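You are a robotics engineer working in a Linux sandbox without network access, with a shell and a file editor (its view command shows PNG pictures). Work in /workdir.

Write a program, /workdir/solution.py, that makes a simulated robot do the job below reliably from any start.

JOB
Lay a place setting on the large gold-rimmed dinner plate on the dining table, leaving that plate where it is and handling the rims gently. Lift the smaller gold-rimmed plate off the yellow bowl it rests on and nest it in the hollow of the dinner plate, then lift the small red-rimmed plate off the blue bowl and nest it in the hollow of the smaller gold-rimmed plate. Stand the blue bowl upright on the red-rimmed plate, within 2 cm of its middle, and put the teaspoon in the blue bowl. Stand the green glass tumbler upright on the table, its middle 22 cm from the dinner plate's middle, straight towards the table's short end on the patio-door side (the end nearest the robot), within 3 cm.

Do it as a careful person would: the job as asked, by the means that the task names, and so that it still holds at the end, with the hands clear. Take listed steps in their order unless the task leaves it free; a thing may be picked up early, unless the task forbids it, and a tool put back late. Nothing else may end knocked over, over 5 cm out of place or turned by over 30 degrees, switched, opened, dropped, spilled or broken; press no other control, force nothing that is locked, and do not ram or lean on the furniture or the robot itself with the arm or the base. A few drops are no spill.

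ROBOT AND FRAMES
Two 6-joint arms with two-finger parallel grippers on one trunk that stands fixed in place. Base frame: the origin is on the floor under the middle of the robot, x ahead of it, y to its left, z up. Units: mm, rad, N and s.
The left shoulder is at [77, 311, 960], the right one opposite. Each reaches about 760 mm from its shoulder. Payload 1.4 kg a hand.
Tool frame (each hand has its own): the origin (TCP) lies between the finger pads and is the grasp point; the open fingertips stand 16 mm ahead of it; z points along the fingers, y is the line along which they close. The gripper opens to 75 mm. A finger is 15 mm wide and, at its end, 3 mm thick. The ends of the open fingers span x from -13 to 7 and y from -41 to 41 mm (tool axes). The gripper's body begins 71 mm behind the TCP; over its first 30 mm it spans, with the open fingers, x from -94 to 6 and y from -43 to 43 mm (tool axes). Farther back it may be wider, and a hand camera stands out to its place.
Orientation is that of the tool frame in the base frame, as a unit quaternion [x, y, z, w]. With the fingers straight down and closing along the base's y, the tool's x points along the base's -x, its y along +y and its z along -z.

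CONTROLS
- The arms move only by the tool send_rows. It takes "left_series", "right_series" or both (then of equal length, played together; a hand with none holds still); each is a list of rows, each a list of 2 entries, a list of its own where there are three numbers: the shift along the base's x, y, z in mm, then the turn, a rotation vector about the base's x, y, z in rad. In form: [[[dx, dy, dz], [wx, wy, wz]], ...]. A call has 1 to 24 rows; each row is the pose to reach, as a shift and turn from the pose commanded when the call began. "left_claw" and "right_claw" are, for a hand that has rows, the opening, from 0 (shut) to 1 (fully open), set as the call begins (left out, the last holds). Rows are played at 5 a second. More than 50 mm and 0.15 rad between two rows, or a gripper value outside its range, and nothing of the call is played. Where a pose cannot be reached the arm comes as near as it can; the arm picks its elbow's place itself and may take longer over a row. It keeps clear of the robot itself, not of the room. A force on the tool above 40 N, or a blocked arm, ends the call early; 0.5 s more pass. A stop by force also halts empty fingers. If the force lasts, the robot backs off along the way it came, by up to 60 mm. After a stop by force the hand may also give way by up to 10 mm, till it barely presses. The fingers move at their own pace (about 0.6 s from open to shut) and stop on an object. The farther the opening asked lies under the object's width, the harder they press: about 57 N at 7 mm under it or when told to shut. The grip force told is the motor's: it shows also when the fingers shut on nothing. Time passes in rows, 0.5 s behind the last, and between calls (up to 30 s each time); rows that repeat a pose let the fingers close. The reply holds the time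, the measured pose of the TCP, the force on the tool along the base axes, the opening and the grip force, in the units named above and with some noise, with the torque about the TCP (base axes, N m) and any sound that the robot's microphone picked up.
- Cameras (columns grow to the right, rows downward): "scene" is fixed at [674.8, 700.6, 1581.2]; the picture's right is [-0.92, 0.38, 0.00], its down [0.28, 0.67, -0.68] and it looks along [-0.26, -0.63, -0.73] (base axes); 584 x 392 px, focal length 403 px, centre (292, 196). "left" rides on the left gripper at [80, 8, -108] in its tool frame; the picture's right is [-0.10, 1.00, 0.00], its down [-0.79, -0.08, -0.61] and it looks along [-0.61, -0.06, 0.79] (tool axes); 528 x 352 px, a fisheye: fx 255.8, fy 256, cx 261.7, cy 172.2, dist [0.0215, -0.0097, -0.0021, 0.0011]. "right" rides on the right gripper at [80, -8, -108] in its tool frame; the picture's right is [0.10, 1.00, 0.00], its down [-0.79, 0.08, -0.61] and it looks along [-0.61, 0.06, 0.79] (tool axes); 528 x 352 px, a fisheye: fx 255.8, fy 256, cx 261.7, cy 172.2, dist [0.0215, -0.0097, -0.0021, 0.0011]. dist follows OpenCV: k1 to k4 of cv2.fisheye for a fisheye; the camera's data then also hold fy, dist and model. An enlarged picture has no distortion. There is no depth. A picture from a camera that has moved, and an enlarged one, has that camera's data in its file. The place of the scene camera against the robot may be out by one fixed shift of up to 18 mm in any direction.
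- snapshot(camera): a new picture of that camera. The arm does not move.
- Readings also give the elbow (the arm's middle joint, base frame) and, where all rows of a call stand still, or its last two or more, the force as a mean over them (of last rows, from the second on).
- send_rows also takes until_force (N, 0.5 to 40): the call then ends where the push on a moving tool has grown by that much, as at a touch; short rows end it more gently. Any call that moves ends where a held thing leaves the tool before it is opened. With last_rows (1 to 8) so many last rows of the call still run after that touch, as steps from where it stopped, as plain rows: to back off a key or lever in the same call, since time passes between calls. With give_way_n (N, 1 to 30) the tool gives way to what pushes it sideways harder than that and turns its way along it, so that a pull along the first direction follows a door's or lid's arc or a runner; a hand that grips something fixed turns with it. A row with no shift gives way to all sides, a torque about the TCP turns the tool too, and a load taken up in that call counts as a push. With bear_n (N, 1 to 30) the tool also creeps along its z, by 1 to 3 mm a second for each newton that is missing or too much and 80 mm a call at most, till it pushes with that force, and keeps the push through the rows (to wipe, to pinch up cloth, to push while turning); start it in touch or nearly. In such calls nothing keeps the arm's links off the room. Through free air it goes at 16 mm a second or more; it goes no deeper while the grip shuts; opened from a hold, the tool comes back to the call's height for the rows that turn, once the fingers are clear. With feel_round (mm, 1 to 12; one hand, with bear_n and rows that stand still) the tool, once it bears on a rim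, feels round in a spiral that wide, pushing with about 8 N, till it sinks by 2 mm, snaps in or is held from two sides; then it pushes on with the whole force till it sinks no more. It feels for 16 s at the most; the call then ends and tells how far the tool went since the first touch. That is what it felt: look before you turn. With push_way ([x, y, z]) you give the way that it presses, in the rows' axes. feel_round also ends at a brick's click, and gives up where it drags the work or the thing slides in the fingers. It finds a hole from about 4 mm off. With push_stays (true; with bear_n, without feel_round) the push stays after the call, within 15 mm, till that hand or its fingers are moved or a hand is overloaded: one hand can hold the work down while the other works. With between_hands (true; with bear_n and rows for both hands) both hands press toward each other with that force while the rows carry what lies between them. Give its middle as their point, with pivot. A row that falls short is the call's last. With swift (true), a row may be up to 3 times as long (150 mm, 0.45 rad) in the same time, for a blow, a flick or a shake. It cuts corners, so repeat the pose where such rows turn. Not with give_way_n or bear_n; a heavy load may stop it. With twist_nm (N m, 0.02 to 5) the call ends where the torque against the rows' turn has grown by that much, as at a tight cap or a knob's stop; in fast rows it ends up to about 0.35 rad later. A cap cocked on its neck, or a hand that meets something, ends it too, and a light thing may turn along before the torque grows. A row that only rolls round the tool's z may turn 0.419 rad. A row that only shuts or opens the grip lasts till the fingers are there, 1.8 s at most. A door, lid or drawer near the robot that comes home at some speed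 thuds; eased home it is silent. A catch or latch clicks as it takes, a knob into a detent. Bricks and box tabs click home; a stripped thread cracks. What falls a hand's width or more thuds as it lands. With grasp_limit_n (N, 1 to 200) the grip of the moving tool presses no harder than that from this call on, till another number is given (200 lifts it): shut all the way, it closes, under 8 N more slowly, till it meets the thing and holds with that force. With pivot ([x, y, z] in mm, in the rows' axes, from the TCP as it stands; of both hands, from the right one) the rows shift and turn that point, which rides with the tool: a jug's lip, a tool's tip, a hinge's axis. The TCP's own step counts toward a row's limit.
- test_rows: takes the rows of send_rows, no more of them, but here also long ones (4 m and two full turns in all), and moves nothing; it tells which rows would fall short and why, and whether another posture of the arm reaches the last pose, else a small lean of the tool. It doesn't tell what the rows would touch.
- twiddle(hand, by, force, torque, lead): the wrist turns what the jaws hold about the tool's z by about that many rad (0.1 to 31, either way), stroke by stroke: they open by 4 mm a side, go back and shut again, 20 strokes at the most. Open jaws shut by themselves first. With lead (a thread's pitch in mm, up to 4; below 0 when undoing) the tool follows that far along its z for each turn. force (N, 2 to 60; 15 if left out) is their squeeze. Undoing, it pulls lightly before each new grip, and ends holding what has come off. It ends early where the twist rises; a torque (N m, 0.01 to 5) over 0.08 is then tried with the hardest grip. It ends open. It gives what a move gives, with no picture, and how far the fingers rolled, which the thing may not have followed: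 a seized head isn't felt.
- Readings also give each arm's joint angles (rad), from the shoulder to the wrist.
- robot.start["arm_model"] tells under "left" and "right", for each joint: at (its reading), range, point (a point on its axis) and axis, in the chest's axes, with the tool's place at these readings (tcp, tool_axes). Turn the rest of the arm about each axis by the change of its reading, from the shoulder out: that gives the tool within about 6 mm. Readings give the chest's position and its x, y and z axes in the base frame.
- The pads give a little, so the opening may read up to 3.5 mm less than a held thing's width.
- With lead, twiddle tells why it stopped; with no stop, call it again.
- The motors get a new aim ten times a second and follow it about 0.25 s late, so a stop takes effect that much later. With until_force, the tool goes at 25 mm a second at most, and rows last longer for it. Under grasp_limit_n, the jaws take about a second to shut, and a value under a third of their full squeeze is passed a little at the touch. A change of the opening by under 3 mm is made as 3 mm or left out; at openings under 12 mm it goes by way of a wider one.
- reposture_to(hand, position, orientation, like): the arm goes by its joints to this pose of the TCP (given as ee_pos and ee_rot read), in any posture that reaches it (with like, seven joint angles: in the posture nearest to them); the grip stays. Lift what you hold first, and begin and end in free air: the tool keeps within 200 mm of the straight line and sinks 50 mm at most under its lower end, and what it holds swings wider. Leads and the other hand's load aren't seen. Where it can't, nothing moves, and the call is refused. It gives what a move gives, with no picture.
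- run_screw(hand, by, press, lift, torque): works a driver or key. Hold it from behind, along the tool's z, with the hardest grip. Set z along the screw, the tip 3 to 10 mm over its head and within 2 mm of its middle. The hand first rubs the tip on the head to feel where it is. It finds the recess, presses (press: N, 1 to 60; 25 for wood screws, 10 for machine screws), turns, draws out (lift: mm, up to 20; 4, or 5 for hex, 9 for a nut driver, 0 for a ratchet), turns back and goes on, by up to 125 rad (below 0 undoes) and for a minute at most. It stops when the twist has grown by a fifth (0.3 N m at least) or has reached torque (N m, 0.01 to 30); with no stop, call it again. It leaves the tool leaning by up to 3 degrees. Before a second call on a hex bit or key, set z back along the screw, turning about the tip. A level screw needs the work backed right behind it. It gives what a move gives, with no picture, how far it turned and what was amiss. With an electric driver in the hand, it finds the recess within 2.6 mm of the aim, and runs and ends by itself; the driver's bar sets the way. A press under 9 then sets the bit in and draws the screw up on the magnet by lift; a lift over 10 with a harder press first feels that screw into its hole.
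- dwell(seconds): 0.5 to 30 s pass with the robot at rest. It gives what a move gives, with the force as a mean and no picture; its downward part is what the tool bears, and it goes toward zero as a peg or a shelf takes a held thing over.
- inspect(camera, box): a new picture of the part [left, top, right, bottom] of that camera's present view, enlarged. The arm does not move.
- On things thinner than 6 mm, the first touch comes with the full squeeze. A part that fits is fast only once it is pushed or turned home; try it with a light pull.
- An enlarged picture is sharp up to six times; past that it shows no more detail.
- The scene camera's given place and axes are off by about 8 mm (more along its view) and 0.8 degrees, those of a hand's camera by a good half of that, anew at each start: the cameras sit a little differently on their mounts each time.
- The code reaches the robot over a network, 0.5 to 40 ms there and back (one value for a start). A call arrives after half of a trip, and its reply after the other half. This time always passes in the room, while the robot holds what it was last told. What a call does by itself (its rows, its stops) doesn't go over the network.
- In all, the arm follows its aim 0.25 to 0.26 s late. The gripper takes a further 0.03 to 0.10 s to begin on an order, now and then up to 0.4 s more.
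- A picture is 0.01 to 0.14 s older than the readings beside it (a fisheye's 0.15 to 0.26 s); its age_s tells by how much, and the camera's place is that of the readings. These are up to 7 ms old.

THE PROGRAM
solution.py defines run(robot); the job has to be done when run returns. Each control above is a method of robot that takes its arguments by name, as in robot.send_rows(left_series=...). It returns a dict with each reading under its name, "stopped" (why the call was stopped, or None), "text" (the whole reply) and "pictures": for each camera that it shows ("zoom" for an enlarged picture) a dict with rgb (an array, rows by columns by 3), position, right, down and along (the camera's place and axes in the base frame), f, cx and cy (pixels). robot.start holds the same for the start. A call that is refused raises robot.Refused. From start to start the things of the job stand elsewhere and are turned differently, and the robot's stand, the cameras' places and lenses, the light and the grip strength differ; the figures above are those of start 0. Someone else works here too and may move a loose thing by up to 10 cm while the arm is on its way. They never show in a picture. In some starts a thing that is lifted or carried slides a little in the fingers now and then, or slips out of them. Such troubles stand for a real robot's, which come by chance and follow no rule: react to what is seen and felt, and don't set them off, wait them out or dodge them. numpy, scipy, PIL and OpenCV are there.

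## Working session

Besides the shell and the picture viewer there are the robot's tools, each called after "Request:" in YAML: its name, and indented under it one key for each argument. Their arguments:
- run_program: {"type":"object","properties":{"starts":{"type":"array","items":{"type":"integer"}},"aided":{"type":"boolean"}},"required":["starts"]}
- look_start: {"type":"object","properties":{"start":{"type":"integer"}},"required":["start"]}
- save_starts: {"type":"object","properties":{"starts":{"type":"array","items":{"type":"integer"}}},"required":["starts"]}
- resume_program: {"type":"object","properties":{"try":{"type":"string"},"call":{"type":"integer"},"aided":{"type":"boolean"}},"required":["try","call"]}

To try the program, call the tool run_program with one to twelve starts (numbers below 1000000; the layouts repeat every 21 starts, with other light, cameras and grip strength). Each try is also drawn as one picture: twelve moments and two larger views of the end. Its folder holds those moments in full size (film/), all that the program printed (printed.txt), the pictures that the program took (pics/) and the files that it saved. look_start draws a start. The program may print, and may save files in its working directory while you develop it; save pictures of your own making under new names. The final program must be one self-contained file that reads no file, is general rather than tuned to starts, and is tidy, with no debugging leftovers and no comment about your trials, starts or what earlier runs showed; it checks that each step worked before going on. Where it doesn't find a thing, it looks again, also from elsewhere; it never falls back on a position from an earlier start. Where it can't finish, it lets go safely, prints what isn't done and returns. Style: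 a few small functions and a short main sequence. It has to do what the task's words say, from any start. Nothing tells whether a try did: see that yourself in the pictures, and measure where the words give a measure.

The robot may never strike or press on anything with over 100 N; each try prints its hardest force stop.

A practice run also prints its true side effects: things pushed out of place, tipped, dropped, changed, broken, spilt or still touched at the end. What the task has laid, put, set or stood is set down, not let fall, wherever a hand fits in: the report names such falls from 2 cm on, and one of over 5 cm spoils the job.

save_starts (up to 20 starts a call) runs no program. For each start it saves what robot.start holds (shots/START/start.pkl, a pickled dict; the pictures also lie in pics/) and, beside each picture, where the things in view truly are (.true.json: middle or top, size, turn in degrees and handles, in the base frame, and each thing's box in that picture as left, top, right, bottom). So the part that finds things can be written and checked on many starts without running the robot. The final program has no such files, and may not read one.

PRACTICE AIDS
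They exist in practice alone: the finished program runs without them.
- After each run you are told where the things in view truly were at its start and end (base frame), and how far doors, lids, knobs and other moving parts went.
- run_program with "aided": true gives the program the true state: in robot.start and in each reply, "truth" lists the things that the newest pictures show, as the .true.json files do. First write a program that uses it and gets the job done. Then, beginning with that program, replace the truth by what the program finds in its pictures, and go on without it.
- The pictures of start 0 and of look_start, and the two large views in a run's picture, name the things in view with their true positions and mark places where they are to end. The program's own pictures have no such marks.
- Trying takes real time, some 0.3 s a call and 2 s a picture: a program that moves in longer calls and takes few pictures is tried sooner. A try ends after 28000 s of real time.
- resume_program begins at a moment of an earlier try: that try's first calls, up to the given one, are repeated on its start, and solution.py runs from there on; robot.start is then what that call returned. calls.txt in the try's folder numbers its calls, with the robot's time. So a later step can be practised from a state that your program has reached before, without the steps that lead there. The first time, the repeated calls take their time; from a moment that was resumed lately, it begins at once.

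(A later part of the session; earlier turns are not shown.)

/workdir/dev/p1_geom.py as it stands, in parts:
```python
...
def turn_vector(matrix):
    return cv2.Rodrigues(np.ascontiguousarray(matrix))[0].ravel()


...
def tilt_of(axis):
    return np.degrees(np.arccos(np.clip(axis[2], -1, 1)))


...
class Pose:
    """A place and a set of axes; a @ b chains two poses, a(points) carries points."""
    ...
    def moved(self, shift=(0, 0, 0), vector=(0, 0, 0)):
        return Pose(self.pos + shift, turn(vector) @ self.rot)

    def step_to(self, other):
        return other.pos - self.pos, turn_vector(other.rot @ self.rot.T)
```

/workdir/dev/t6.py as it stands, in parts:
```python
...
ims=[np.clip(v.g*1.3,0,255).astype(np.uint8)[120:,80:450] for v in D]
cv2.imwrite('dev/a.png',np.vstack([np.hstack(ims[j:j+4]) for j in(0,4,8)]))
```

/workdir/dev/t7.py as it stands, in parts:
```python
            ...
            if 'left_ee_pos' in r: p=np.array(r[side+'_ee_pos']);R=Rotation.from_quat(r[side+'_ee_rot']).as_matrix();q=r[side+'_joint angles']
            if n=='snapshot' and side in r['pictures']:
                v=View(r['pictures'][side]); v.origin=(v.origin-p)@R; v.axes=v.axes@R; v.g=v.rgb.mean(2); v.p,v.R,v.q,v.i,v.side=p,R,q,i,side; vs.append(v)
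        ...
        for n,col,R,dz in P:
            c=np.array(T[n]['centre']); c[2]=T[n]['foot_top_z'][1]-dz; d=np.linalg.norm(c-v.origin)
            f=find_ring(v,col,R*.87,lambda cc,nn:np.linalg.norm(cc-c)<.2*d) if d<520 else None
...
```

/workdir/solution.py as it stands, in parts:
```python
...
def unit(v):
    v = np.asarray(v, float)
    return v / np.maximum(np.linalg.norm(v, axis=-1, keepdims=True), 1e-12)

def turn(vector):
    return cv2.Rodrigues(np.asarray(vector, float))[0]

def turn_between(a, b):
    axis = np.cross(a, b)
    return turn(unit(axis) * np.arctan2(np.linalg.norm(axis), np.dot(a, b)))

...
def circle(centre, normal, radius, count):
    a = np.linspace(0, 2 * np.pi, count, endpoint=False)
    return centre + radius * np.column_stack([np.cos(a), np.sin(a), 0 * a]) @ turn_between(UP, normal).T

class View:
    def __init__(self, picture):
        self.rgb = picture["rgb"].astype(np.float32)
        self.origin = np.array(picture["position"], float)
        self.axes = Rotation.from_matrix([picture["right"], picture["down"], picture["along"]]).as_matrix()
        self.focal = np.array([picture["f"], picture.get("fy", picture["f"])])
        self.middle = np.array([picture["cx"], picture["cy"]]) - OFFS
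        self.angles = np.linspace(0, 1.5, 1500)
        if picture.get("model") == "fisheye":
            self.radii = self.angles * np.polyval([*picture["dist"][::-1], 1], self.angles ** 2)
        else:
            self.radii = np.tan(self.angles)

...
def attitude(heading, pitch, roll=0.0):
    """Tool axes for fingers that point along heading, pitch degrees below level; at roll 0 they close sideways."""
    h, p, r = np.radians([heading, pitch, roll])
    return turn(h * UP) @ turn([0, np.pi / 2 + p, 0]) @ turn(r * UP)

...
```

```bash
cd /workdir; cat > dev/p0_head.py <<'E'
"""Lays a place setting: two plates, the bowl and the teaspoon on the dinner plate, the tumbler beside it.

Lengths are in mm. A thing's pose is the middle of its foot, with z up through it.
"""
import itertools
from collections import namedtuple

import cv2
import numpy as np
from scipy.optimize import least_squares
from scipy.spatial.transform import Rotation

UP = np.array([0.0, 0.0, 1.0])
TABLE = 770.0

GOLD, RED, BLUE, GREEN = (0.5, 0.5, -1), (1, -0.8, -0.2), (-0.7, -0.3, 1), (-0.7, 1, -0.3)
Thing = namedtuple("Thing", "name radius height floor colour")
DINNER = Thing("dinner plate", 130, 21.2, 7, GOLD)
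DESSERT = Thing("smaller gold-rimmed plate", 100, 16.6, 7, GOLD)
SIDE = Thing("red-rimmed plate", 85, 15.3, 7, RED)
BOWL = Thing("blue bowl", 72, 63.5, 7, BLUE)
SPOON = Thing("teaspoon", 68, 7, 0, None)
GLASS = Thing("green tumbler", 30, 85, 8, GREEN)
WELL, WELL_HEIGHT = 0.87, 0.75  # where a plate's coloured band begins, as parts of its radius and height

# Outline of one open finger in tool axes, as straight pieces.
FINGER = np.array([[[6.2, 40.2, 13.9], [6.6, 44.1, -9.1]], [[6.7, 45.3, -14.2], [8.7, 59.1, -53]],
                   [[-48.1, 39.4, -35.6], [-16.7, 37.6, 1.9]], [[5.1, 38.6, 16], [5.5, 39.4, 16]]])
TIP = np.array([-1.0, 0.0, 16.0])
FULL_OPENING = 75.0


class Setback(Exception):
    """A step did not work out; it may be tried again."""


E
cat > dev/p2_vision.py <<'E'
# ---------------------------------------------------------------- seeing

class View:
    """A picture with the pose (x right, y down, z ahead) and the lens of its camera."""

    def __init__(self, picture, camera=None):
        self.rgb = picture["rgb"].astype(np.float32)
        axes = Rotation.from_matrix([picture["right"], picture["down"], picture["along"]])
        self.camera = camera or Pose(picture["position"], axes.as_matrix().T)
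        self.focal = np.array([picture["f"], picture.get("fy", picture["f"])])
        self.middle = np.array([picture["cx"], picture["cy"]]) - 0.5
        self.angles = np.linspace(0, 1.5, 1500)
        if picture.get("model") == "fisheye":
            self.radii = self.angles * np.polyval([*picture["dist"][::-1], 1], self.angles ** 2)
        else:
            self.radii = np.tan(self.angles)

    def pixels(self, points):
        v = self.camera.inverse()(points)
        angle = np.arctan2(np.linalg.norm(v[..., :2], axis=-1), v[..., 2])
        return unit(v[..., :2]) * np.interp(angle, self.angles, self.radii)[..., None] * self.focal + self.middle

    def rays(self, pixels):
        v = (pixels - self.middle) / self.focal
        angle = np.interp(np.linalg.norm(v, axis=-1), self.radii, self.angles)[..., None]
        return np.concatenate([unit(v) * np.sin(angle), np.cos(angle)], -1) @ self.camera.rot.T

    def tone(self, colour):
        return self.rgb @ np.float32(colour)

    def tint(self, colour):
        """How much of the colour each pixel has, whatever its brightness."""
        return self.tone(colour) / (self.rgb.max(2) + 20)


def sample(image, pixels):
    flat = pixels.reshape(-1, pixels.shape[-2], 2).astype(np.float32)
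    values = cv2.remap(image, flat, None, cv2.INTER_LINEAR, borderMode=cv2.BORDER_CONSTANT, borderValue=[np.nan] * 3)
    return values.reshape(pixels.shape[:-1] + image.shape[2:])


def across(spots):
    """Unit normals of a line of pixels."""
    return unit(np.gradient(spots, axis=-2) @ [[0, 1], [-1, 0]])


def edges(image, spots, normals, reach):
    """Where along each normal the image rises most steeply, and by how much."""
    steps = np.arange(-reach - 2, reach + 2.1, 0.5)
    line = sample(image, spots[:, None] + steps[:, None] * normals[:, None])
    rise = np.nan_to_num(line[:, 6:] - line[:, :-6] + line[:, 4:-2] - line[:, 2:-4])
    best = rise[:, 1:-1].argmax(1) + 1
    before, peak, after = (rise[np.arange(len(spots)), best + k] for k in (-1, 0, 1))
    offset = steps[best + 3] + 0.25 * np.clip((after - before) / np.maximum(2 * peak - before - after, 1e-6), -1, 1)
    return spots + offset[:, None] * normals, peak * (peak >= before) * (peak >= after)


def fit_outline(outline, x, spread, found, normals, good, slack):
    """The parameters x, of about this spread around 0, that lay outline(x) on the good found edge points."""
    def misfit(x):
        off = ((outline(x) - found) * normals).sum(1)[good] / slack
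        return np.r_[np.sign(off) * np.sqrt(np.log1p(off ** 2)), x / spread]
    fit = least_squares(misfit, x, x_scale=spread, max_nfev=15)
    return fit.x, np.sum(np.abs(fit.fun[:-len(x)]) < 1.2) / len(found)


def changed(pose, x):
    """The pose shifted by x[:3] and leant by x[3:]."""
    return pose.moved(x[:3], [x[3], x[4], 0])


def circle_on_rays(rays, radius):
    """Centre (from the camera) and normal of the most level circle of this radius that the rays touch."""
    frame = turn_between(UP, unit(rays.mean(0)))
    v = rays @ frame
    (x, y), sizes, angle = cv2.fitEllipseDirect(np.float32(1000 * v[:, :2] / np.maximum(v[:, 2:], 0.1)))
    a, b = np.fmax(sizes, 1)
    to_unit = np.diag([2 / a, 2 / b, 1]) @ turn(-np.radians(angle) * UP) @ [[1000, 0, -x], [0, 1000, -y], [0, 0, 1]]
    (l3, l2, l1), e = np.linalg.eigh(np.nan_to_num(to_unit.T @ np.diag([1, 1, -1]) @ to_unit))
    ahead = frame @ e[:, 0] * np.sign(e[2, 0]) * np.sqrt((l2 - l3) / (l1 - l3))
    aside = frame @ e[:, 2] * np.sqrt((l1 - l2) / (l1 - l3))
    aside *= -np.sign(aside[2])
    return radius / np.sqrt(max(-l1 * l3, 1e-9)) * (l3 * aside + l1 * ahead), -(aside + ahead)


def circle_guesses(view, tint, radius, height):
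    """Poses of a round thing whose circle at this height runs along some edge of the picture."""
    smooth = np.clip(128 + 200 * cv2.GaussianBlur(tint, (0, 0), 1), 0, 255).astype(np.uint8)
    for chain in cv2.findContours(cv2.Canny(smooth, 20, 45, L2gradient=True), cv2.RETR_LIST, cv2.CHAIN_APPROX_NONE)[0]:
        rays, length = view.rays(chain[:, 0]), len(chain)
        while length > 70:
            for first in range(0, len(rays) - length + 1, length // 2):
                centre, normal = circle_on_rays(rays[first:first + length], radius)
                if normal[2] > 0.6:
                    yield Pose(view.camera.pos + centre - height * normal, turn_between(UP, normal))
            length //= 2


def find_plate(view, plate, plausible, guess=None):
    """Pose of a plate from the edge between its white well and its coloured band, and the part of that edge seen."""
    tint, tone = view.tint(plate.colour), view.tone(plate.colour)
    ring = circle(WELL * plate.radius, WELL_HEIGHT * plate.height, 120)
    band = circle(0.97 * plate.radius, plate.height, 120)
    spread = np.array([100, 100, 100, 1, 1])

    def support(pose):
        spots = view.pixels(pose(ring[::3]))
        return np.clip(edges(tint, spots, across(spots), 2)[1], 0, 0.3).mean()

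    def refine(pose):
        def outline(x):
            return view.pixels(changed(pose, x)(ring))
        x = np.zeros(5)
        for reach in (8, 4, 2, 2):
            spots = outline(x)
            normals = across(spots)
            found, peak = edges(tint, spots, normals, reach)
            wide = ((view.pixels(changed(pose, x)(band)) - spots) * normals).sum(1) > 1.2
            good = wide & (peak > max(0.08, 0.3 * np.percentile(peak, 85)))
            x, seen = fit_outline(outline, x, spread, edges(tone, found, normals, 1)[0] - 0.15 * normals,
                                  normals, good, reach / 5)
        return changed(pose, x), seen

    guesses = filter(plausible, circle_guesses(view, tint, ring[0, 0], ring[0, 2]))
    fits = map(refine, sorted(guesses, key=support)[-5:] + ([guess] if guess else []))
    return max((f for f in fits if plausible(f[0])), key=lambda f: f[1], default=(None, 0))


def find_mount(view, grey):
    """The hand camera's true pose in tool axes, from the outline of the open fingers."""
    points = np.linspace(FINGER[:, 0], FINGER[:, 1], 8, axis=1)
    points = np.concatenate([points[:, ::-1], points * [1, -1, 1]])

    def mount(x):
        return view.camera @ Pose(x[:3], turn(x[3:]))

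    def pieces(x):
        return view.pixels((view.camera @ mount(x).inverse())(points))

    def outline(x):
        return pieces(x).reshape(-1, 2)

    def best_shift(depth):
        spots = outline(np.r_[0, 0, depth, 0, 0, 0]) + shifts[:, None]
        contrast = np.nan_to_num(sample(grey, spots + 2 * normals) - sample(grey, spots - 2 * normals))
        score = np.clip(contrast, -20, 40).mean(1)
        return score.max(), np.r_[-0.5 * shifts[score.argmax()], depth, 0, 0, 0]

    shifts = np.mgrid[-24:25, -24:25].reshape(2, -1).T
    normals = across(pieces(np.zeros(6))).reshape(-1, 2)
    x = max(map(best_shift, range(-36, 37, 3)), key=lambda b: b[0])[1]
    for reach in (4, 3, 2, 2):
        found, peak = edges(grey, outline(x), normals, reach)
        x, seen = fit_outline(outline, x, np.array([6, 6, 20, 0.003, 0.003, 0.01]), found, normals, peak > 25, reach / 4)
    return mount(x), seen


E
cat > dev/p3_hand.py <<'E'
# ---------------------------------------------------------------- moving

class Chain:
    """Kinematics of one arm."""
    JOINTS = [0, 1, 3, 4, 5, 6]

    def __init__(self, start, side):
        model = {key: np.array(value, float) for key, value in start["arm_model"][side].items()}
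        self.first, self.limits = model["at"][self.JOINTS], model["range"][self.JOINTS].T
        self.points = model["point"][self.JOINTS] + start["chest position"]
        self.axes = unit(model["axis"][self.JOINTS])
        self.tool = Pose(model["tcp"] + start["chest position"], Rotation.from_matrix(model["tool_axes"].T).as_matrix())

    def forward(self, joints):
        """The tool's pose, a point on each joint and each joint's axis."""
        rot, shift, points, axes = np.eye(3), np.zeros(3), [], []
        for point, axis, angle in zip(self.points, self.axes, joints - self.first):
            points.append(rot @ point + shift)
            axes.append(rot @ axis)
            rot = rot @ turn(axis * angle)
            shift = points[-1] - rot @ point
        return Pose(shift, rot) @ self.tool, np.array(points), np.array(axes)

    def inverse(self, goal, joints=None):
        if joints is None:
            way = goal.pos - 150 * goal.axis - self.points[0]
            joints = np.array([np.arctan2(way[1], way[0]) * self.axes[0, 2], 0.3, 1.8, 0.3, 1.57, 0])
        for _ in range(20):
            pose, points, axes = self.forward(joints)
            shift, vector = pose.step_to(goal)
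            error = np.r_[shift / 200, vector]
            if np.linalg.norm(error) < 0.003:
                return joints
            jacobian = np.vstack([np.cross(axes, pose.pos - points).T / 200, axes.T])
            step = jacobian.T @ np.linalg.solve(jacobian @ jacobian.T + 0.001 * np.eye(6), error)
            joints = np.clip(joints + step / max(1, 1.5 * np.abs(step).max()), *self.limits)
        return None

    def slack(self, joints):
        """Degrees left till the first joint is at its end."""
        return np.degrees(np.abs(self.limits - joints).min())


class Hand:
    """One arm. Its pose is the reading, corrected by the wrist errors that level things in its pictures reveal."""

    def __init__(self, robot, side):
        self.robot, self.side = robot, side
        self.chain = Chain(robot.start, side)
        self.errors, self.doubt = np.zeros(3), np.eye(3) * np.radians(3) ** 2
        self.read(robot.start)
        self.mount = self.reading.inverse() @ View(robot.start["pictures"][side]).camera

    def read(self, reply):
        def get(name):
            return np.array(reply[f"{self.side}_{name}"], float)
        self.reading = Pose(get("ee_pos"), Rotation.from_quat(get("ee_rot")).as_matrix())
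        self.joints, self.width = get("joint angles")[Chain.JOINTS], float(get("gripper_width"))
        self.force = get("wrist_force")
        self.wrist = self.chain.forward(self.joints)[2][3:]

    @property
    def pose(self):
        return self.reading.moved(vector=self.errors @ self.wrist)

    def learn_level(self, axis):
        """Takes in that a thing which stands level was seen with this axis."""
        self.doubt += np.eye(3) * np.radians(0.3) ** 2
        effect = self.wrist.T[:2]
        gain = self.doubt @ effect.T @ np.linalg.inv(effect @ self.doubt @ effect.T + np.eye(2) * np.radians(0.3) ** 2)
        self.errors += gain @ turn_vector(turn_between(axis, UP))[:2]
        self.doubt -= gain @ effect @ self.doubt

    def look(self):
        return View(self.robot.snapshot(camera=self.side)["pictures"][self.side], self.pose @ self.mount)

    def send(self, steps, opening=None, **options):
        if opening is not None:
            options[f"{self.side}_claw"] = float(np.clip(opening / FULL_OPENING, 0, 1))
        options[f"{self.side}_series"] = np.array(steps, float).tolist()
        reply = self.robot.send_rows(**options)
        self.read(reply)
        return reply["stopped"]

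    def shift(self, shift, vector=(0, 0, 0), pace=30, **options):
        step = np.array([shift, vector], float)
        count = min(24, 2 + int(max(np.linalg.norm(step, axis=1) / [pace, pace / 300])))
        return self.send([step * k / count for k in range(1, count + 1)], **options)

    def go(self, goal, within=3, **options):
        """Moves straight to the goal, making up for what the soft joints leave over."""
        for _ in range(4):
            stopped = self.shift(*self.pose.step_to(goal), **options)
            shift, vector = self.pose.step_to(goal)
            dbg('go', shift, np.degrees(vector), self.force, stopped, level=2)
            if stopped or np.linalg.norm(shift) + 30 * np.linalg.norm(vector) < within:
                return stopped

    def swing(self, goal, **options):
        target = self.chain.inverse(goal)
        if target is None:
            raise Setback("out of reach")
        while True:
            way = target - self.joints
            count = int(np.abs(way).sum() / 0.14) + 3
            start = self.chain.forward(self.joints)[0]
            self.send([start.step_to(self.chain.forward(self.joints + way * k / count)[0]) for k in range(1, min(count, 24) + 1)], **options)
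            if count <= 24:
                return

    def grip(self, opening, **options):
        self.send(np.zeros((3, 2, 3)), opening, **options)


E
cat > dev/dbg.py <<'E'
np.set_printoptions(precision=1, suppress=True, linewidth=200)
_lines = []
def dbg(*a, level=1):
    def f(x):
        if isinstance(x, Pose): return '%s/%s' % (x.pos, np.degrees(np.arcsin(np.clip(x.axis[:2], -1, 1))))
        if isinstance(x, (float, np.floating)): return '%.2f' % x
        return str(x)
    _lines.append('%3d %s%s' % (len(_log), '    ' * (level - 1), ' '.join(map(f, a))))
_log = []
_run = run
def run(robot):
    import pickle
    log = _log; log.append(('start', {}, robot.start))
    class Proxy:
        start, Refused = robot.start, robot.Refused
        def __getattr__(self, name):
            def call(**kw):
                r = getattr(robot, name)(**kw); log.append((name, kw, r))
                extra = [l for l in r['text'].split('\n') if name == 'send_rows' and not l.startswith(('clock', 'left_', 'right_', 'chest', 'left joints', 'right joints'))]
                if extra or r['stopped']: dbg('!!', r['stopped'], extra)
                return r
            return call
    try:
        _run(Proxy())
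    finally:
        pickle.dump(log, open('log.pkl', 'wb')); open('dbg.txt', 'w').write('\n'.join(_lines) + '\n')
E
cat > dev/x1.py <<'E'
def run(robot):
    L,R=Hand(robot,'left'),Hand(robot,'right')
    def truth(n):
        r=robot.snapshot(camera='scene')
        t=[t for t in r['truth'] if n in t['name']]
        return t[0] if t else None
    for h,s in((L,1),(R,-1)):
        h.shift([0,0,90]); g=[]
        for p,a in(((330,230,1000),-20),((350,130,980),-15)):
            h.swing(Pose(np.array(p)*[1,s,1],attitude(a*s,85))); v=h.look(); g.append(v.rgb.mean(2))
        v.camera=h.mount; m,seen=find_mount(v,np.mean(g,0)); dbg('mount',(h.mount.inverse()@m),seen); h.mount=m
        p,seen=find_plate(h.look(),DINNER,lambda p:abs(p.pos[2]-TABLE)<40); dbg('dinner',p,seen); h.learn_level(p.axis)
        h.swing(Pose([300,350*s,1000],attitude(0,80)))
    goal=np.array(truth('dinner')['centre']); goal[2]=777
    for h,s,plate,n,head,depth in((L,1,DESSERT,'dessert',-40,18),(R,-1,SIDE,'side',-40,11)):
        def report(tag):
            t=truth(n); c=np.array(t['centre'])
            p,seen=find_plate(h.look(),plate,lambda p:np.linalg.norm(p.pos-c)<50)
            v=View(robot.start['pictures']['scene']); u=v.pixels(c)
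            box=[int(x) for x in np.clip([u[0]-105,u[1]-70,u[0]+105,u[1]+70],0,[584,392,584,392])]
            q,s2=find_plate(View(robot.inspect(camera='scene',box=box)['pictures']['zoom']),plate,lambda p:np.linalg.norm(p.pos-c)<60)
            dbg(tag,'true',t['centre'],t['tilt'],'cam',p,seen,'scene',q,s2,'hand',h.pose.pos,'pitch',tilt_of(h.pose.axis)-90,'w',h.width,'F',h.force)
            return p
        t=truth(n); c=np.array(t['centre']); c[2]=t['foot_top_z'][0]
        rot=attitude(head*s,20,-90*s); d=unit(rot[:,2]*[1,1,0])
        def grasp(c): return Pose(c-d*(plate.radius-depth)+UP*(plate.height-2-.33*depth)-rot@TIP,rot)
        h.swing(grasp(c).moved(-60*d+100*UP))
        h.go(grasp(c).moved(-50*d+40*UP)); p=report('pre'); h.learn_level(p.axis); p=report('pre')
        h.go(grasp(p.pos).moved(-30*rot[:,2]),opening=24,within=2); p=report('pre2')
        h.go(grasp(p.pos),within=1.5,pace=8); p=report('at')
        h.grip(0,grasp_limit_n=30); report('shut')
        h.shift([0,0,15],pace=5); report('lift')
        h.shift([0,0,30],pace=10); p=report('lift')
        held=h.pose.inverse()@p
        rot=attitude(-55*s,28,-90*s); place=Pose(goal-rot@held.pos,rot); d=unit(rot[:,2]*[1,1,0])
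        h.go(Pose([*place.pos[:2],h.pose.pos[2]+10],rot),pace=20); p=report('over')
        held=h.pose.inverse()@p;place=Pose(goal-rot@held.pos,rot)
        h.go(place.moved(30*UP),pace=12); report('low')
        for k in range(9):
            h.shift([0,0,-5],pace=3); report('down') if k>1 else None
        h.grip(14); report('open')
        for k in range(3):
            h.shift(-8*d+2*UP,pace=3); report('back')
        h.shift(-40*d+30*UP,pace=10); report('out')
        h.shift([0,0,130]); h.swing(Pose([300,350*s,1000],attitude(0,80)),opening=75)
        goal=goal+[0,0,7]
    R.swing(Pose([420,-300,930],attitude(0,75))); R.look()
    R.swing(Pose([420,-300,880],attitude(0,60))); R.look()
    v=View(robot.start['pictures']['scene']); u=v.pixels(truth('blue')['centre'])
    robot.inspect(camera='scene',box=[int(x) for x in np.clip([u[0]-90,u[1]-60,u[0]+90,u[1]+60],0,[584,392,584,392])])
E
cat dev/p[0-3]*.py dev/x1.py dev/dbg.py > solution.py
```

```text
(no output)
```

Request:
run_program:
  starts: [2]
  aided: true

```text
start 2: the program ran to its end; ended at 142 s after 214 calls; force stops 0; side effects: latte bowl tipped; latte bowl was pushed out of place; china plate was dragged, not carried; picture: runs/006_start2/film.png
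truly, at the start (base frame, mm): gold rimmed dessert plate middle [530.0, 220.0, 859.0], turned -180.0 degrees; gold rimmed dinner plate middle [582.0, -58.0, 781.0], turned 180.0 degrees; holiday side plate middle [530.0, -309.0, 834.0], turned -180.0 degrees; blue cereal bowl middle [530.0, -310.0, 802.0], turned -180.0 degrees; green juice tumbler middle [286.0, -63.0, 813.0], turned 25.0 degrees; teaspoon middle [345.0, 115.0, 773.0], turned 100.0 degrees; yellow latte bowl middle [530.0, 220.0, 810.0], turned -180.0 degrees; pewter centerpiece dish middle [520.0, 650.0, 810.0], turned -180.0 degrees; red ceramic tree middle [830.0, 250.0, 880.0], turned -180.0 degrees
truly, at the end (base frame, mm): gold rimmed dessert plate middle [555.0, -8.0, 790.0], turned 169.0 degrees; gold rimmed dinner plate middle [582.0, -58.0, 781.0], turned -180.0 degrees; holiday side plate middle [585.0, -51.0, 794.0], turned -160.0 degrees; blue cereal bowl middle [516.0, -341.0, 802.0], turned -164.0 degrees; green juice tumbler middle [286.0, -63.0, 813.0], turned 25.0 degrees; teaspoon middle [345.0, 115.0, 773.0], turned 100.0 degrees; yellow latte bowl middle [537.0, 174.0, 818.0], turned 173.0 degrees; pewter centerpiece dish middle [520.0, 650.0, 810.0], turned -180.0 degrees
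```

```bash
cd /workdir; grep -v '^...     go' runs/006_start2/dbg.txt | cut -c1-230 | grep -v 'down\|back'; grep '^...     go' runs/006_start2/dbg.txt | head -12
```

```text
  6 mount [-0.6 -4.8  0.1]/[ 0.  -0.2] 0.98
  7 dinner [582.7 -44.5 757.8]/[ 1.5 -1.5] 0.78
 13 mount [-1.8 -3.2 -2. ]/[-0.  -0.2] 0.97
 14 dinner [587.5 -67.  771.4]/[-0.3 -1.4] 0.78
 24 pre true [530.0, 220.0, 859.0] 0 cam [536.2 217.3 842.7]/[1.7 0.5] 0.58 scene [534.1 237.8 867.8]/[ 0.2 -0.4] 1.00 hand [418.2 312.9 904.9] pitch 19.76 w 74.90 F [0.8 2.5 1.3]
 27 pre true [530.0, 220.0, 859.0] 0 cam [526.3 216.6 846.4]/[ 0.4 -0.6] 0.57 scene [534.1 237.9 867.7]/[ 0.2 -0.4] 1.00 hand [418.2 312.9 904.9] pitch 19.20 w 74.90 F [0.8 2.5 1.3]
 31 pre2 true [530.0, 220.0, 859.0] 0 cam [525.8 214.6 853.6]/[-7.   3.5] 0.15 scene [534.1 237.9 867.7]/[ 0.2 -0.4] 1.00 hand [430.3 295.2 870.5] pitch 19.85 w 24.00 F [-1.4  1.5  1.6]
 36 at true [530.0, 220.0, 859.0] 0 cam None 0 scene [534.1 237.9 867.7]/[ 0.2 -0.4] 1.00 hand [450.8 276.9 867.9] pitch 20.09 w 24.00 F [-2.5 -0.5  2.5]
 40 shut true [530.0, 214.0, 861.0] 3 cam [575.2 215.3 843.4]/[ 0.1 -1.7] 0.42 scene [533.8 232.4 869.6]/[-1.3 -3.1] 1.00 hand [451.3 276.1 866.8] pitch 20.35 w 2.90 F [-0.6 -0.8  2.1]
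 44 lift true [528.0, 215.0, 862.0] 3 cam [514.7 204.2 850.7]/[ 1.2 -4.7] 0.32 scene [531.7 233.8 871. ]/[ 0.9 -3.9] 1.00 hand [449.5 275.9 872.7] pitch 21.33 w 2.90 F [ 1.9  0.9 -4. ]
 48 lift true [521.0, 216.0, 869.0] 11 cam [529.9 260.7 849.4]/[ 20.3 -11.9] 0.21 scene [524.  235.4 877.8]/[ 8.5 -7.8] 1.00 hand [444.9 275.3 893.8] pitch 22.79 w 2.90 F [ 2.6  0.8 -7.4]
 49 !! stopped in row 11 (left hand): the held thing left the tool; the commanded pose is now the measured one ['stopped in row 11 (left hand): the held thing left the tool; the commanded pose is now the measured one']
 52 over true [555.0, -8.0, 790.0] 8 cam [560.6 -11.5 775.6]/[ 2.7 -6.3] 0.57 scene [556.2  11.5 796.8]/[ 3.2 -7.5] 1.00 hand [487.3  93.7 919.7] pitch 22.78 w 0.00 F [-0.3  0.1  0.1]
 58 low true [555.0, -8.0, 790.0] 8 cam [560.2 -11.1 776.3]/[ 2.9 -6.1] 0.87 scene [556.4  11.2 797.2]/[ 3.1 -7.6] 1.00 hand [529.2  43.7 961.3] pitch 28.41 w 0.00 F [-1.   0.4 -1.2]
 92 open true [555.0, -8.0, 790.0] 8 cam [560.6  -9.5 776. ]/[ 2.9 -6.2] 0.74 scene [556.4  11.3 797.2]/[ 3.1 -7.6] 1.00 hand [530.6  44.1 922.4] pitch 28.20 w 13.90 F [-0.1  0.7  1.1]
108 out true [555.0, -8.0, 790.0] 8 cam [561.4  -8.6 777.5]/[ 2.7 -6.3] 0.82 scene [556.1  11.6 796.7]/[ 3.2 -7.6] 1.00 hand [497.4  93.8 948.6] pitch 28.63 w 13.90 F [ 4.9 -1.  -0.8]
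119 pre true [530.0, -309.0, 834.0] 0 cam [ 529.  -314.   824.1]/[ 3.6 -1.3] 0.73 scene [ 529.6 -291.9  839.2]/[0.1 0.1] 1.00 hand [ 424.2 -395.7  881.7] pitch 19.46 w 74.90 F [-0.3 -2.1  1.3]
122 pre true [530.0, -309.0, 834.0] 0 cam [ 529.6 -312.9  827.4]/[0.5 0.5] 0.74 scene [ 529.6 -291.9  839.1]/[0.1 0.1] 1.00 hand [ 424.2 -395.7  881.7] pitch 18.18 w 74.90 F [-0.3 -2.1  1.3]
127 pre2 true [530.0, -309.0, 834.0] 0 cam [ 529.9 -314.3  826.2]/[0.7 0.5] 0.63 scene [ 529.6 -291.9  839.2]/[0.1 0.1] 1.00 hand [ 439.  -386.1  851.6] pitch 19.95 w 23.80 F [-2.1  1.3  2.7]
134 at true [530.0, -309.0, 834.0] 0 cam [ 530.5 -314.   827.9]/[0.3 0.3] 0.55 scene [ 529.6 -291.9  839.1]/[0.1 0.1] 0.97 hand [ 462.4 -372.2  840.8] pitch 20.17 w 23.80 F [ 1.9 -1.6 -0.4]
138 shut true [528.0, -309.0, 834.0] 1 cam [ 524.2 -317.1  828.6]/[0.4 0.3] 0.52 scene [ 528.2 -291.8  839.3]/[0.1 0.1] 0.97 hand [ 462.6 -370.9  844.8] pitch 19.16 w 3.60 F [ 0.8  0.2 -0.5]
142 lift true [527.0, -310.0, 835.0] 2 cam [ 525.  -316.3  830. ]/[1.7 1.3] 0.54 scene [ 526.3 -292.7  840.6]/[1.5 1.1] 0.97 hand [ 461.1 -371.   849.1] pitch 20.42 w 3.60 F [ 3.9 -1.9 -4.9]
146 lift true [524.0, -310.0, 855.0] 4 cam [ 519.2 -317.5  850.5]/[3.8 1.6] 0.50 scene [ 522.9 -292.6  860.4]/[3.6 1.4] 0.97 hand [ 458.  -370.   871.6] pitch 21.76 w 3.60 F [-0.6  0.8 -4.2]
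151 over true [587.0, -51.0, 842.0] 16 cam [587.3 -51.3 839.5]/[ 6.2 14. ] 0.52 scene [587.9 -36.7 850.1]/[ 5.9 14.2] 0.97 hand [ 539.5 -122.8  880.4] pitch 28.66 w 2.90 F [-5.4 -0.9 -1.5]
156 low true [581.0, -54.0, 817.0] 15 cam [604.9 -39.9 806.4]/[ 6.2 14. ] 0.53 scene [582.3 -39.4 825.4]/[ 5.6 13.8] 0.97 hand [ 534.3 -128.9  854.5] pitch 27.87 w 2.90 F [ 0.1 -0.2  1. ]
190 open true [586.0, -50.0, 796.0] 4 cam [586.7 -50.9 792. ]/[0.6 3.5] 0.64 scene [587.7 -33.2 803. ]/[0.4 3.7] 0.96 hand [ 535.9 -126.3  822. ] pitch 25.64 w 13.90 F [-4.3  0.4  2.1]
206 out true [585.0, -51.0, 794.0] 2 cam [585.7 -53.2 790.1]/[-1.9 -0.2] 0.85 scene [587.8 -33.3 801.1]/[-2.2 -0.1] 1.00 hand [ 500.5 -177.6  851.1] pitch 25.70 w 13.70 F [ 2.6 -0.3 -0.6]
 20     go [ 2.7 -2.7 -1.7] [0.6 0.1 0.2] [-3.7 -1.3  2.2] None
 21     go [-1.5  0.8  0.2] [ 0.   0.3 -0. ] [0.8 2.5 1.3] None
 28     go [-0.5  1.1  0.3] [ 0.3 -0.1  0.4] [-1.4  1.5  1.6] None
 32     go [2.7 0.5 1.3] [ 0.4 -0.7 -0.1] [-2.4  0.1  2.2] None
 33     go [-0.  -0.7 -0.1] [ 0.2 -0.3  0. ] [-2.5 -0.5  2.5] None
 49     go [  17.9 -118.4  -15.9] [ 3.3  4.2 -4.9] [-0.3  0.1  0.1] stopped in row 11 (left hand): the held thing left the tool; the commanded pose is now the measured one
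 53     go [ 1.9  0.7 -3.9] [ 0.4  0.3 -0.1] [-5.   2.4  0.5] None
 54     go [-0.3 -0.8  3.1] [ 0.1 -0.4 -0.4] [-8.1  1.3  0.7] None
 55     go [-0.6  0.2  0.5] [-0.3 -0.3  0.1] [-1.   0.4 -1.2] None
115     go [ 2.8  3.6 -1. ] [-0.4  0.1  0.3] [-2.1 -1.1  3. ] None
116     go [-1.3 -1.9 -0.6] [-0.4  0.3 -0.1] [-0.3 -2.1  1.3] None
123     go [-0.4 -2.4 -1. ] [-0.1  0.3 -0.4] [-1.1  0.6  2.1] None
```

View /workdir/runs/006_start2/film.png

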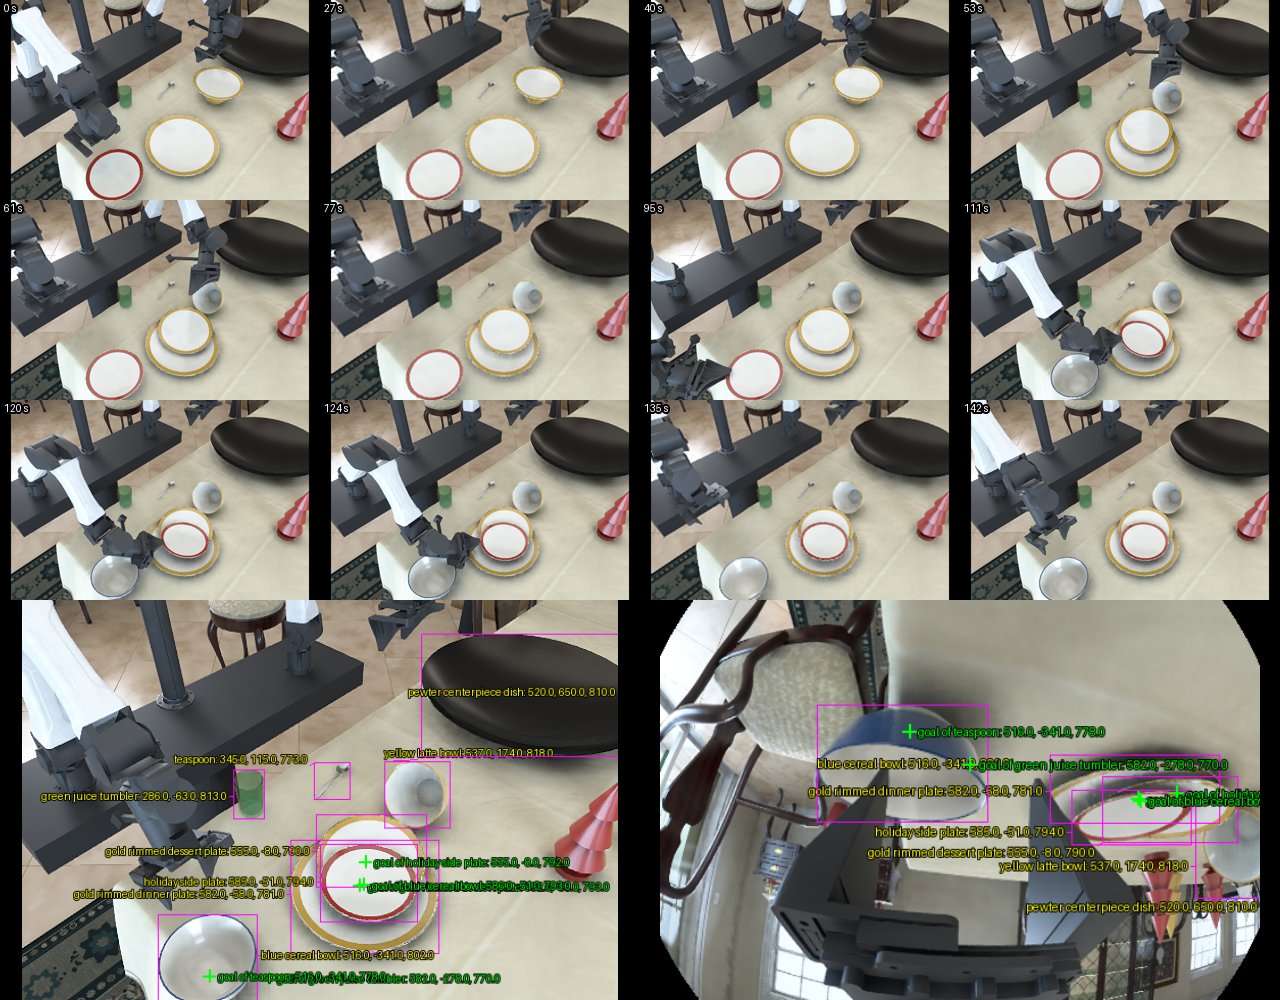

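```bash
cd /workdir; cat > dev/show.py <<'E'
import sys,pickle,cv2,numpy as np
log=pickle.load(open(f'runs/{sys.argv[1]}/log.pkl','rb')); ims=[]
for a in sys.argv[2:]:
    i=int(a)
    while not log[i][2]['pictures']: i-=1
    v=list(log[i][2]['pictures'].values())[0]['rgb'][:,:,::-1]
    k=min(528/v.shape[1],352/v.shape[0]); v=cv2.resize(v,None,fx=k,fy=k,interpolation=cv2.INTER_AREA)
    im=np.zeros((352,528,3),np.uint8); im[:v.shape[0],:v.shape[1]]=v; cv2.putText(im,str(i),(5,25),0,.8,(0,0,255),2); ims.append(im)
n=3 if len(ims)!=4 and len(ims)>2 else min(2,len(ims))
while len(ims)%n: ims.append(ims[0]*0)
cv2.imwrite('dev/a.png',np.vstack([np.hstack(ims[j:j+n]) for j in range(0,len(ims),n)]))
E
python3 dev/show.py 006_start2 25 29 34 35 47 144; grep 'down\|back' runs/006_start2/dbg.txt | tail -10 | sed 's/cam.*hand/hand/'
```

```text
162 down true [580.0, -54.0, 805.0] 14 hand [ 532.9 -128.5  840.3] pitch 27.72 w 2.90 F [-1.2 -0.9  1. ]
166 down true [582.0, -53.0, 804.0] 13 hand [ 533.6 -127.6  837. ] pitch 27.33 w 2.90 F [-2.8 -0.9  2.1]
170 down true [581.0, -53.0, 801.0] 12 hand [ 533.6 -128.3  832.9] pitch 27.06 w 2.90 F [-0.4  0.4  2.1]
174 down true [582.0, -52.0, 801.0] 11 hand [ 534.4 -127.9  831.3] pitch 26.59 w 2.60 F [-3.3 -0.4  2. ]
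178 down true [584.0, -51.0, 802.0] 11 hand [ 535.8 -126.5  830.3] pitch 25.81 w 2.60 F [-4.3 -0.3  1.8]
182 down true [585.0, -50.0, 802.0] 11 hand [ 537.  -125.8  829.2] pitch 25.22 w 2.60 F [-3.1 -0.5  3.2]
186 down true [586.0, -49.0, 799.0] 8 hand [ 536.9 -125.8  823.2] pitch 25.28 w 2.60 F [-3.2  0.1  2.1]
194 back true [585.0, -51.0, 794.0] 2 hand [ 530.6 -129.5  818.8] pitch 25.66 w 13.70 F [ 2.3  0.9 -1.7]
198 back true [585.0, -51.0, 794.0] 2 hand [ 524.3 -135.1  817.4] pitch 25.68 w 13.70 F [ 2.6  1.8 -2.2]
202 back true [585.0, -51.0, 794.0] 2 hand [ 520.  -141.1  818.7] pitch 25.67 w 13.70 F [ 3.1  2.4 -3. ]
```

View /workdir/dev/a.png

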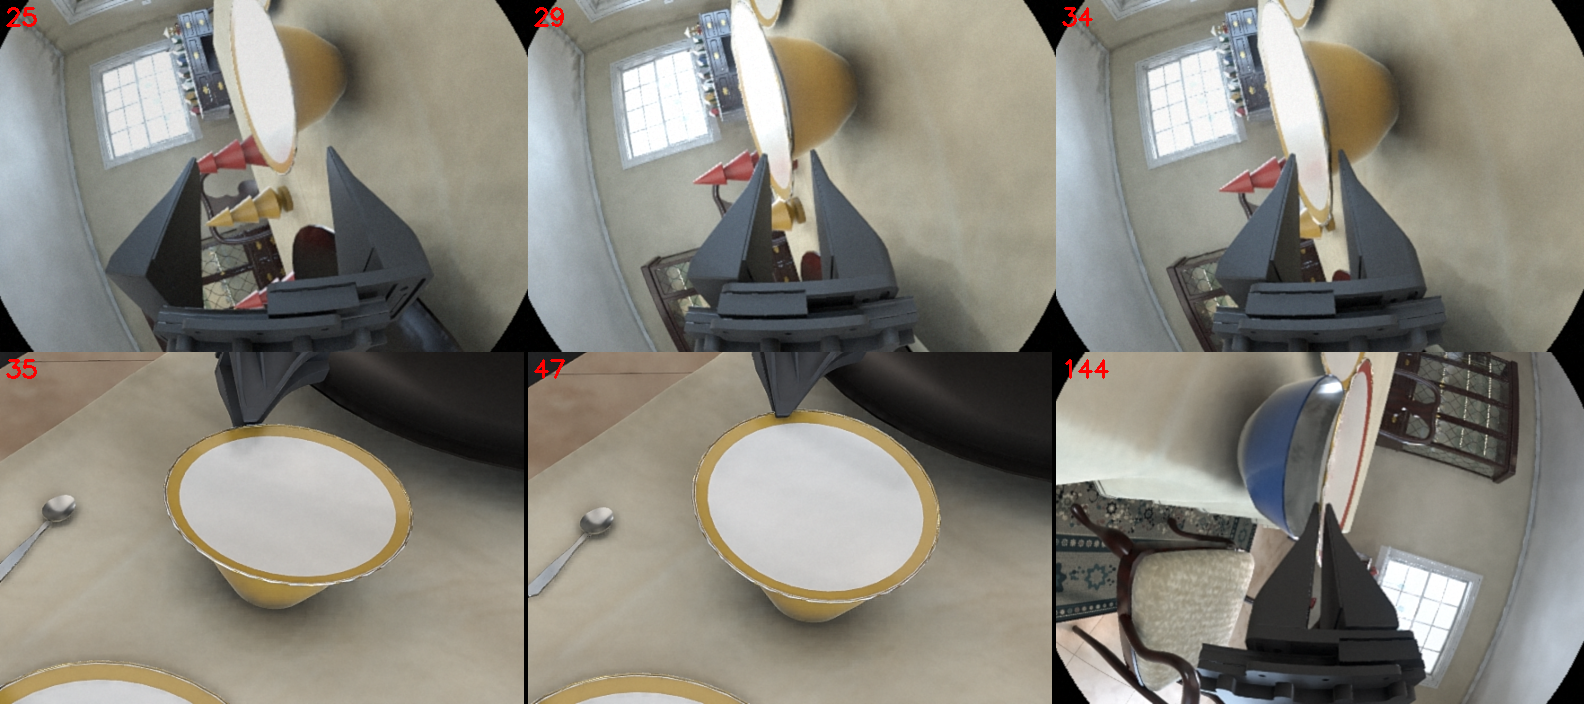

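```bash
cd /workdir; python3 dev/show.py 006_start2 210 212 214; cat dev/p[0-3]*.py > dev/sol.py; python3 - <<'E'
import sys; sys.path.insert(0,'dev')
from sol import *
import pickle
# triangulate the front top edge of the robot's beam from several scene pictures
obs={'Lfront':[(9,(443,141)),(2,(333,62)),(14,(459,128)),(11,(436,65)),(13,(336,68))],'Lfrontlow':[(9,(442,164)),(2,(333,81)),(14,(457,150)),(11,(433,85))]}
for k,o in obs.items():
    A=[];b=[]
    for i,u in o:
        v=View(pickle.load(open(f'shots/{i}/start.pkl','rb'))['pictures']['scene']); d=v.rays(np.array(u,float)); M=np.eye(3)-np.outer(d,d); A.append(M);b.append(M@v.camera.pos)
    print(k,np.linalg.lstsq(np.vstack(A),np.concatenate(b),rcond=None)[0])
E
```

```text
Lfront [138.39848366 453.44962949 860.37378198]
Lfrontlow [158.24695998 454.9443362  811.84048209]
```

View /workdir/dev/a.png

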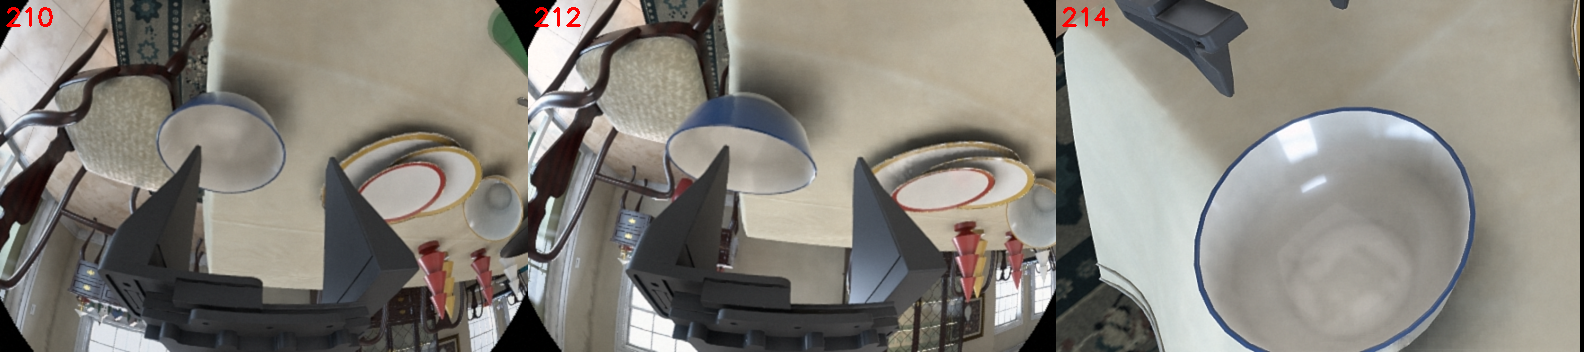

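```bash
cd /workdir; cat > dev/data.py <<'E'
import sys; sys.path.insert(0,'/workdir/dev')
from sol import *
import pickle,json,time,glob
np.set_printoptions(precision=1,suppress=True,linewidth=200)
def truth(i):
    T={}
    for j in (i%21,i%21+21):
      for c in('scene','left','right'):
        try:
          for t in json.load(open(f'/workdir/shots/{j}/pics/000_{c}.true.json'))['things']: T[t['name']]=t
        except FileNotFoundError: pass
    return T
def grid(ims,n,path='/workdir/dev/a.png'):
    ims=[np.clip(np.nan_to_num(i),0,255).astype(np.uint8) for i in ims]
    ims=[i[:,:,::-1] if i.ndim==3 else cv2.cvtColor(i,cv2.COLOR_GRAY2BGR) for i in ims]
    while len(ims)%n: ims.append(ims[0]*0)
    cv2.imwrite(path,np.vstack([np.hstack(ims[j:j+n]) for j in range(0,len(ims),n)]))
E
cat > dev/t9.py <<'E'
from data import *
class Fake:
    def __init__(s,log): s.start=log[0][2]
HV=[]
for i in (4,1,5,7,12,14):
    log=pickle.load(open(f'runs/005_start{i}/log.pkl','rb'))
    for side in('left','right'):
        h=Hand(Fake(log),side); pics=[r['pictures'][side] for n,k,r in log[1:] if side in r['pictures']]
        h.mount,seen=find_mount(View(pics[0],h.mount),np.mean([p['rgb'].mean(2) for p in pics[:2]],0).astype(np.float32)); print(seen,end=' ')
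        j=0
        for n,k,r in log[1:]:
            if n=='send_rows': h.read(r)
            if side in r['pictures']:
                p,seen=find_plate(View(r['pictures'][side],h.pose@h.mount),DINNER,lambda p:abs(p.pos[2]-TABLE)<40)
                if seen>.6: h.learn_level(p.axis)
                HV.append((i,side,j,r['pictures'][side],(h.pose@h.mount).pos,(h.pose@h.mount).rot)); j+=1
pickle.dump(HV,open('dev/hv.pkl','wb'))
def rect(v,c,yaw,step=1,z=773):
    g=np.mgrid[-45:45:step,-110:110:step]; P=np.dstack([g[1],-g[0],0*g[0]])@turn(np.radians(yaw)*UP).T+[c[0],c[1],z]
    return sample(v.rgb,v.pixels(P))
ims=[]
for i in (4,1,5,7,12,14):
    t=truth(i)['teaspoon']
    ims+=[rect(View(pic,Pose(p,R)),t['centre'],t['yaw']) for ii,s,j,pic,p,R in HV if ii==i and s=='left' and j in(0,1,2,4)]
    ims+=[rect(View(pickle.load(open(f'shots/{k}/start.pkl','rb'))['pictures']['scene']),t['centre'],t['yaw']) for k in(i,i+21)]
grid(ims,6)
v=View(pickle.load(open('runs/004_start2/log.pkl','rb'))[2]['pictures']['zoom']); v.camera=v.camera.moved([-2,-18,-15])
im=rect(v,[345,115],100,1/6,773)[150:-150]
im=np.ascontiguousarray(im[:,:,::-1]).astype(np.uint8)
for x in range(-70,71,10):
    for y in(-10,0,10): cv2.circle(im,(660+6*x,120+6*y),1,(0,0,255),-1)
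cv2.imwrite('dev/a.png',np.vstack([cv2.imread('dev/a.png'),im]))
E
python3 dev/t9.py 2>/dev/null
```

```text
0.984375 0.96875 0.96875 0.96875 0.984375 0.984375 0.953125 0.984375 0.984375 0.96875 0.953125 0.953125 
```

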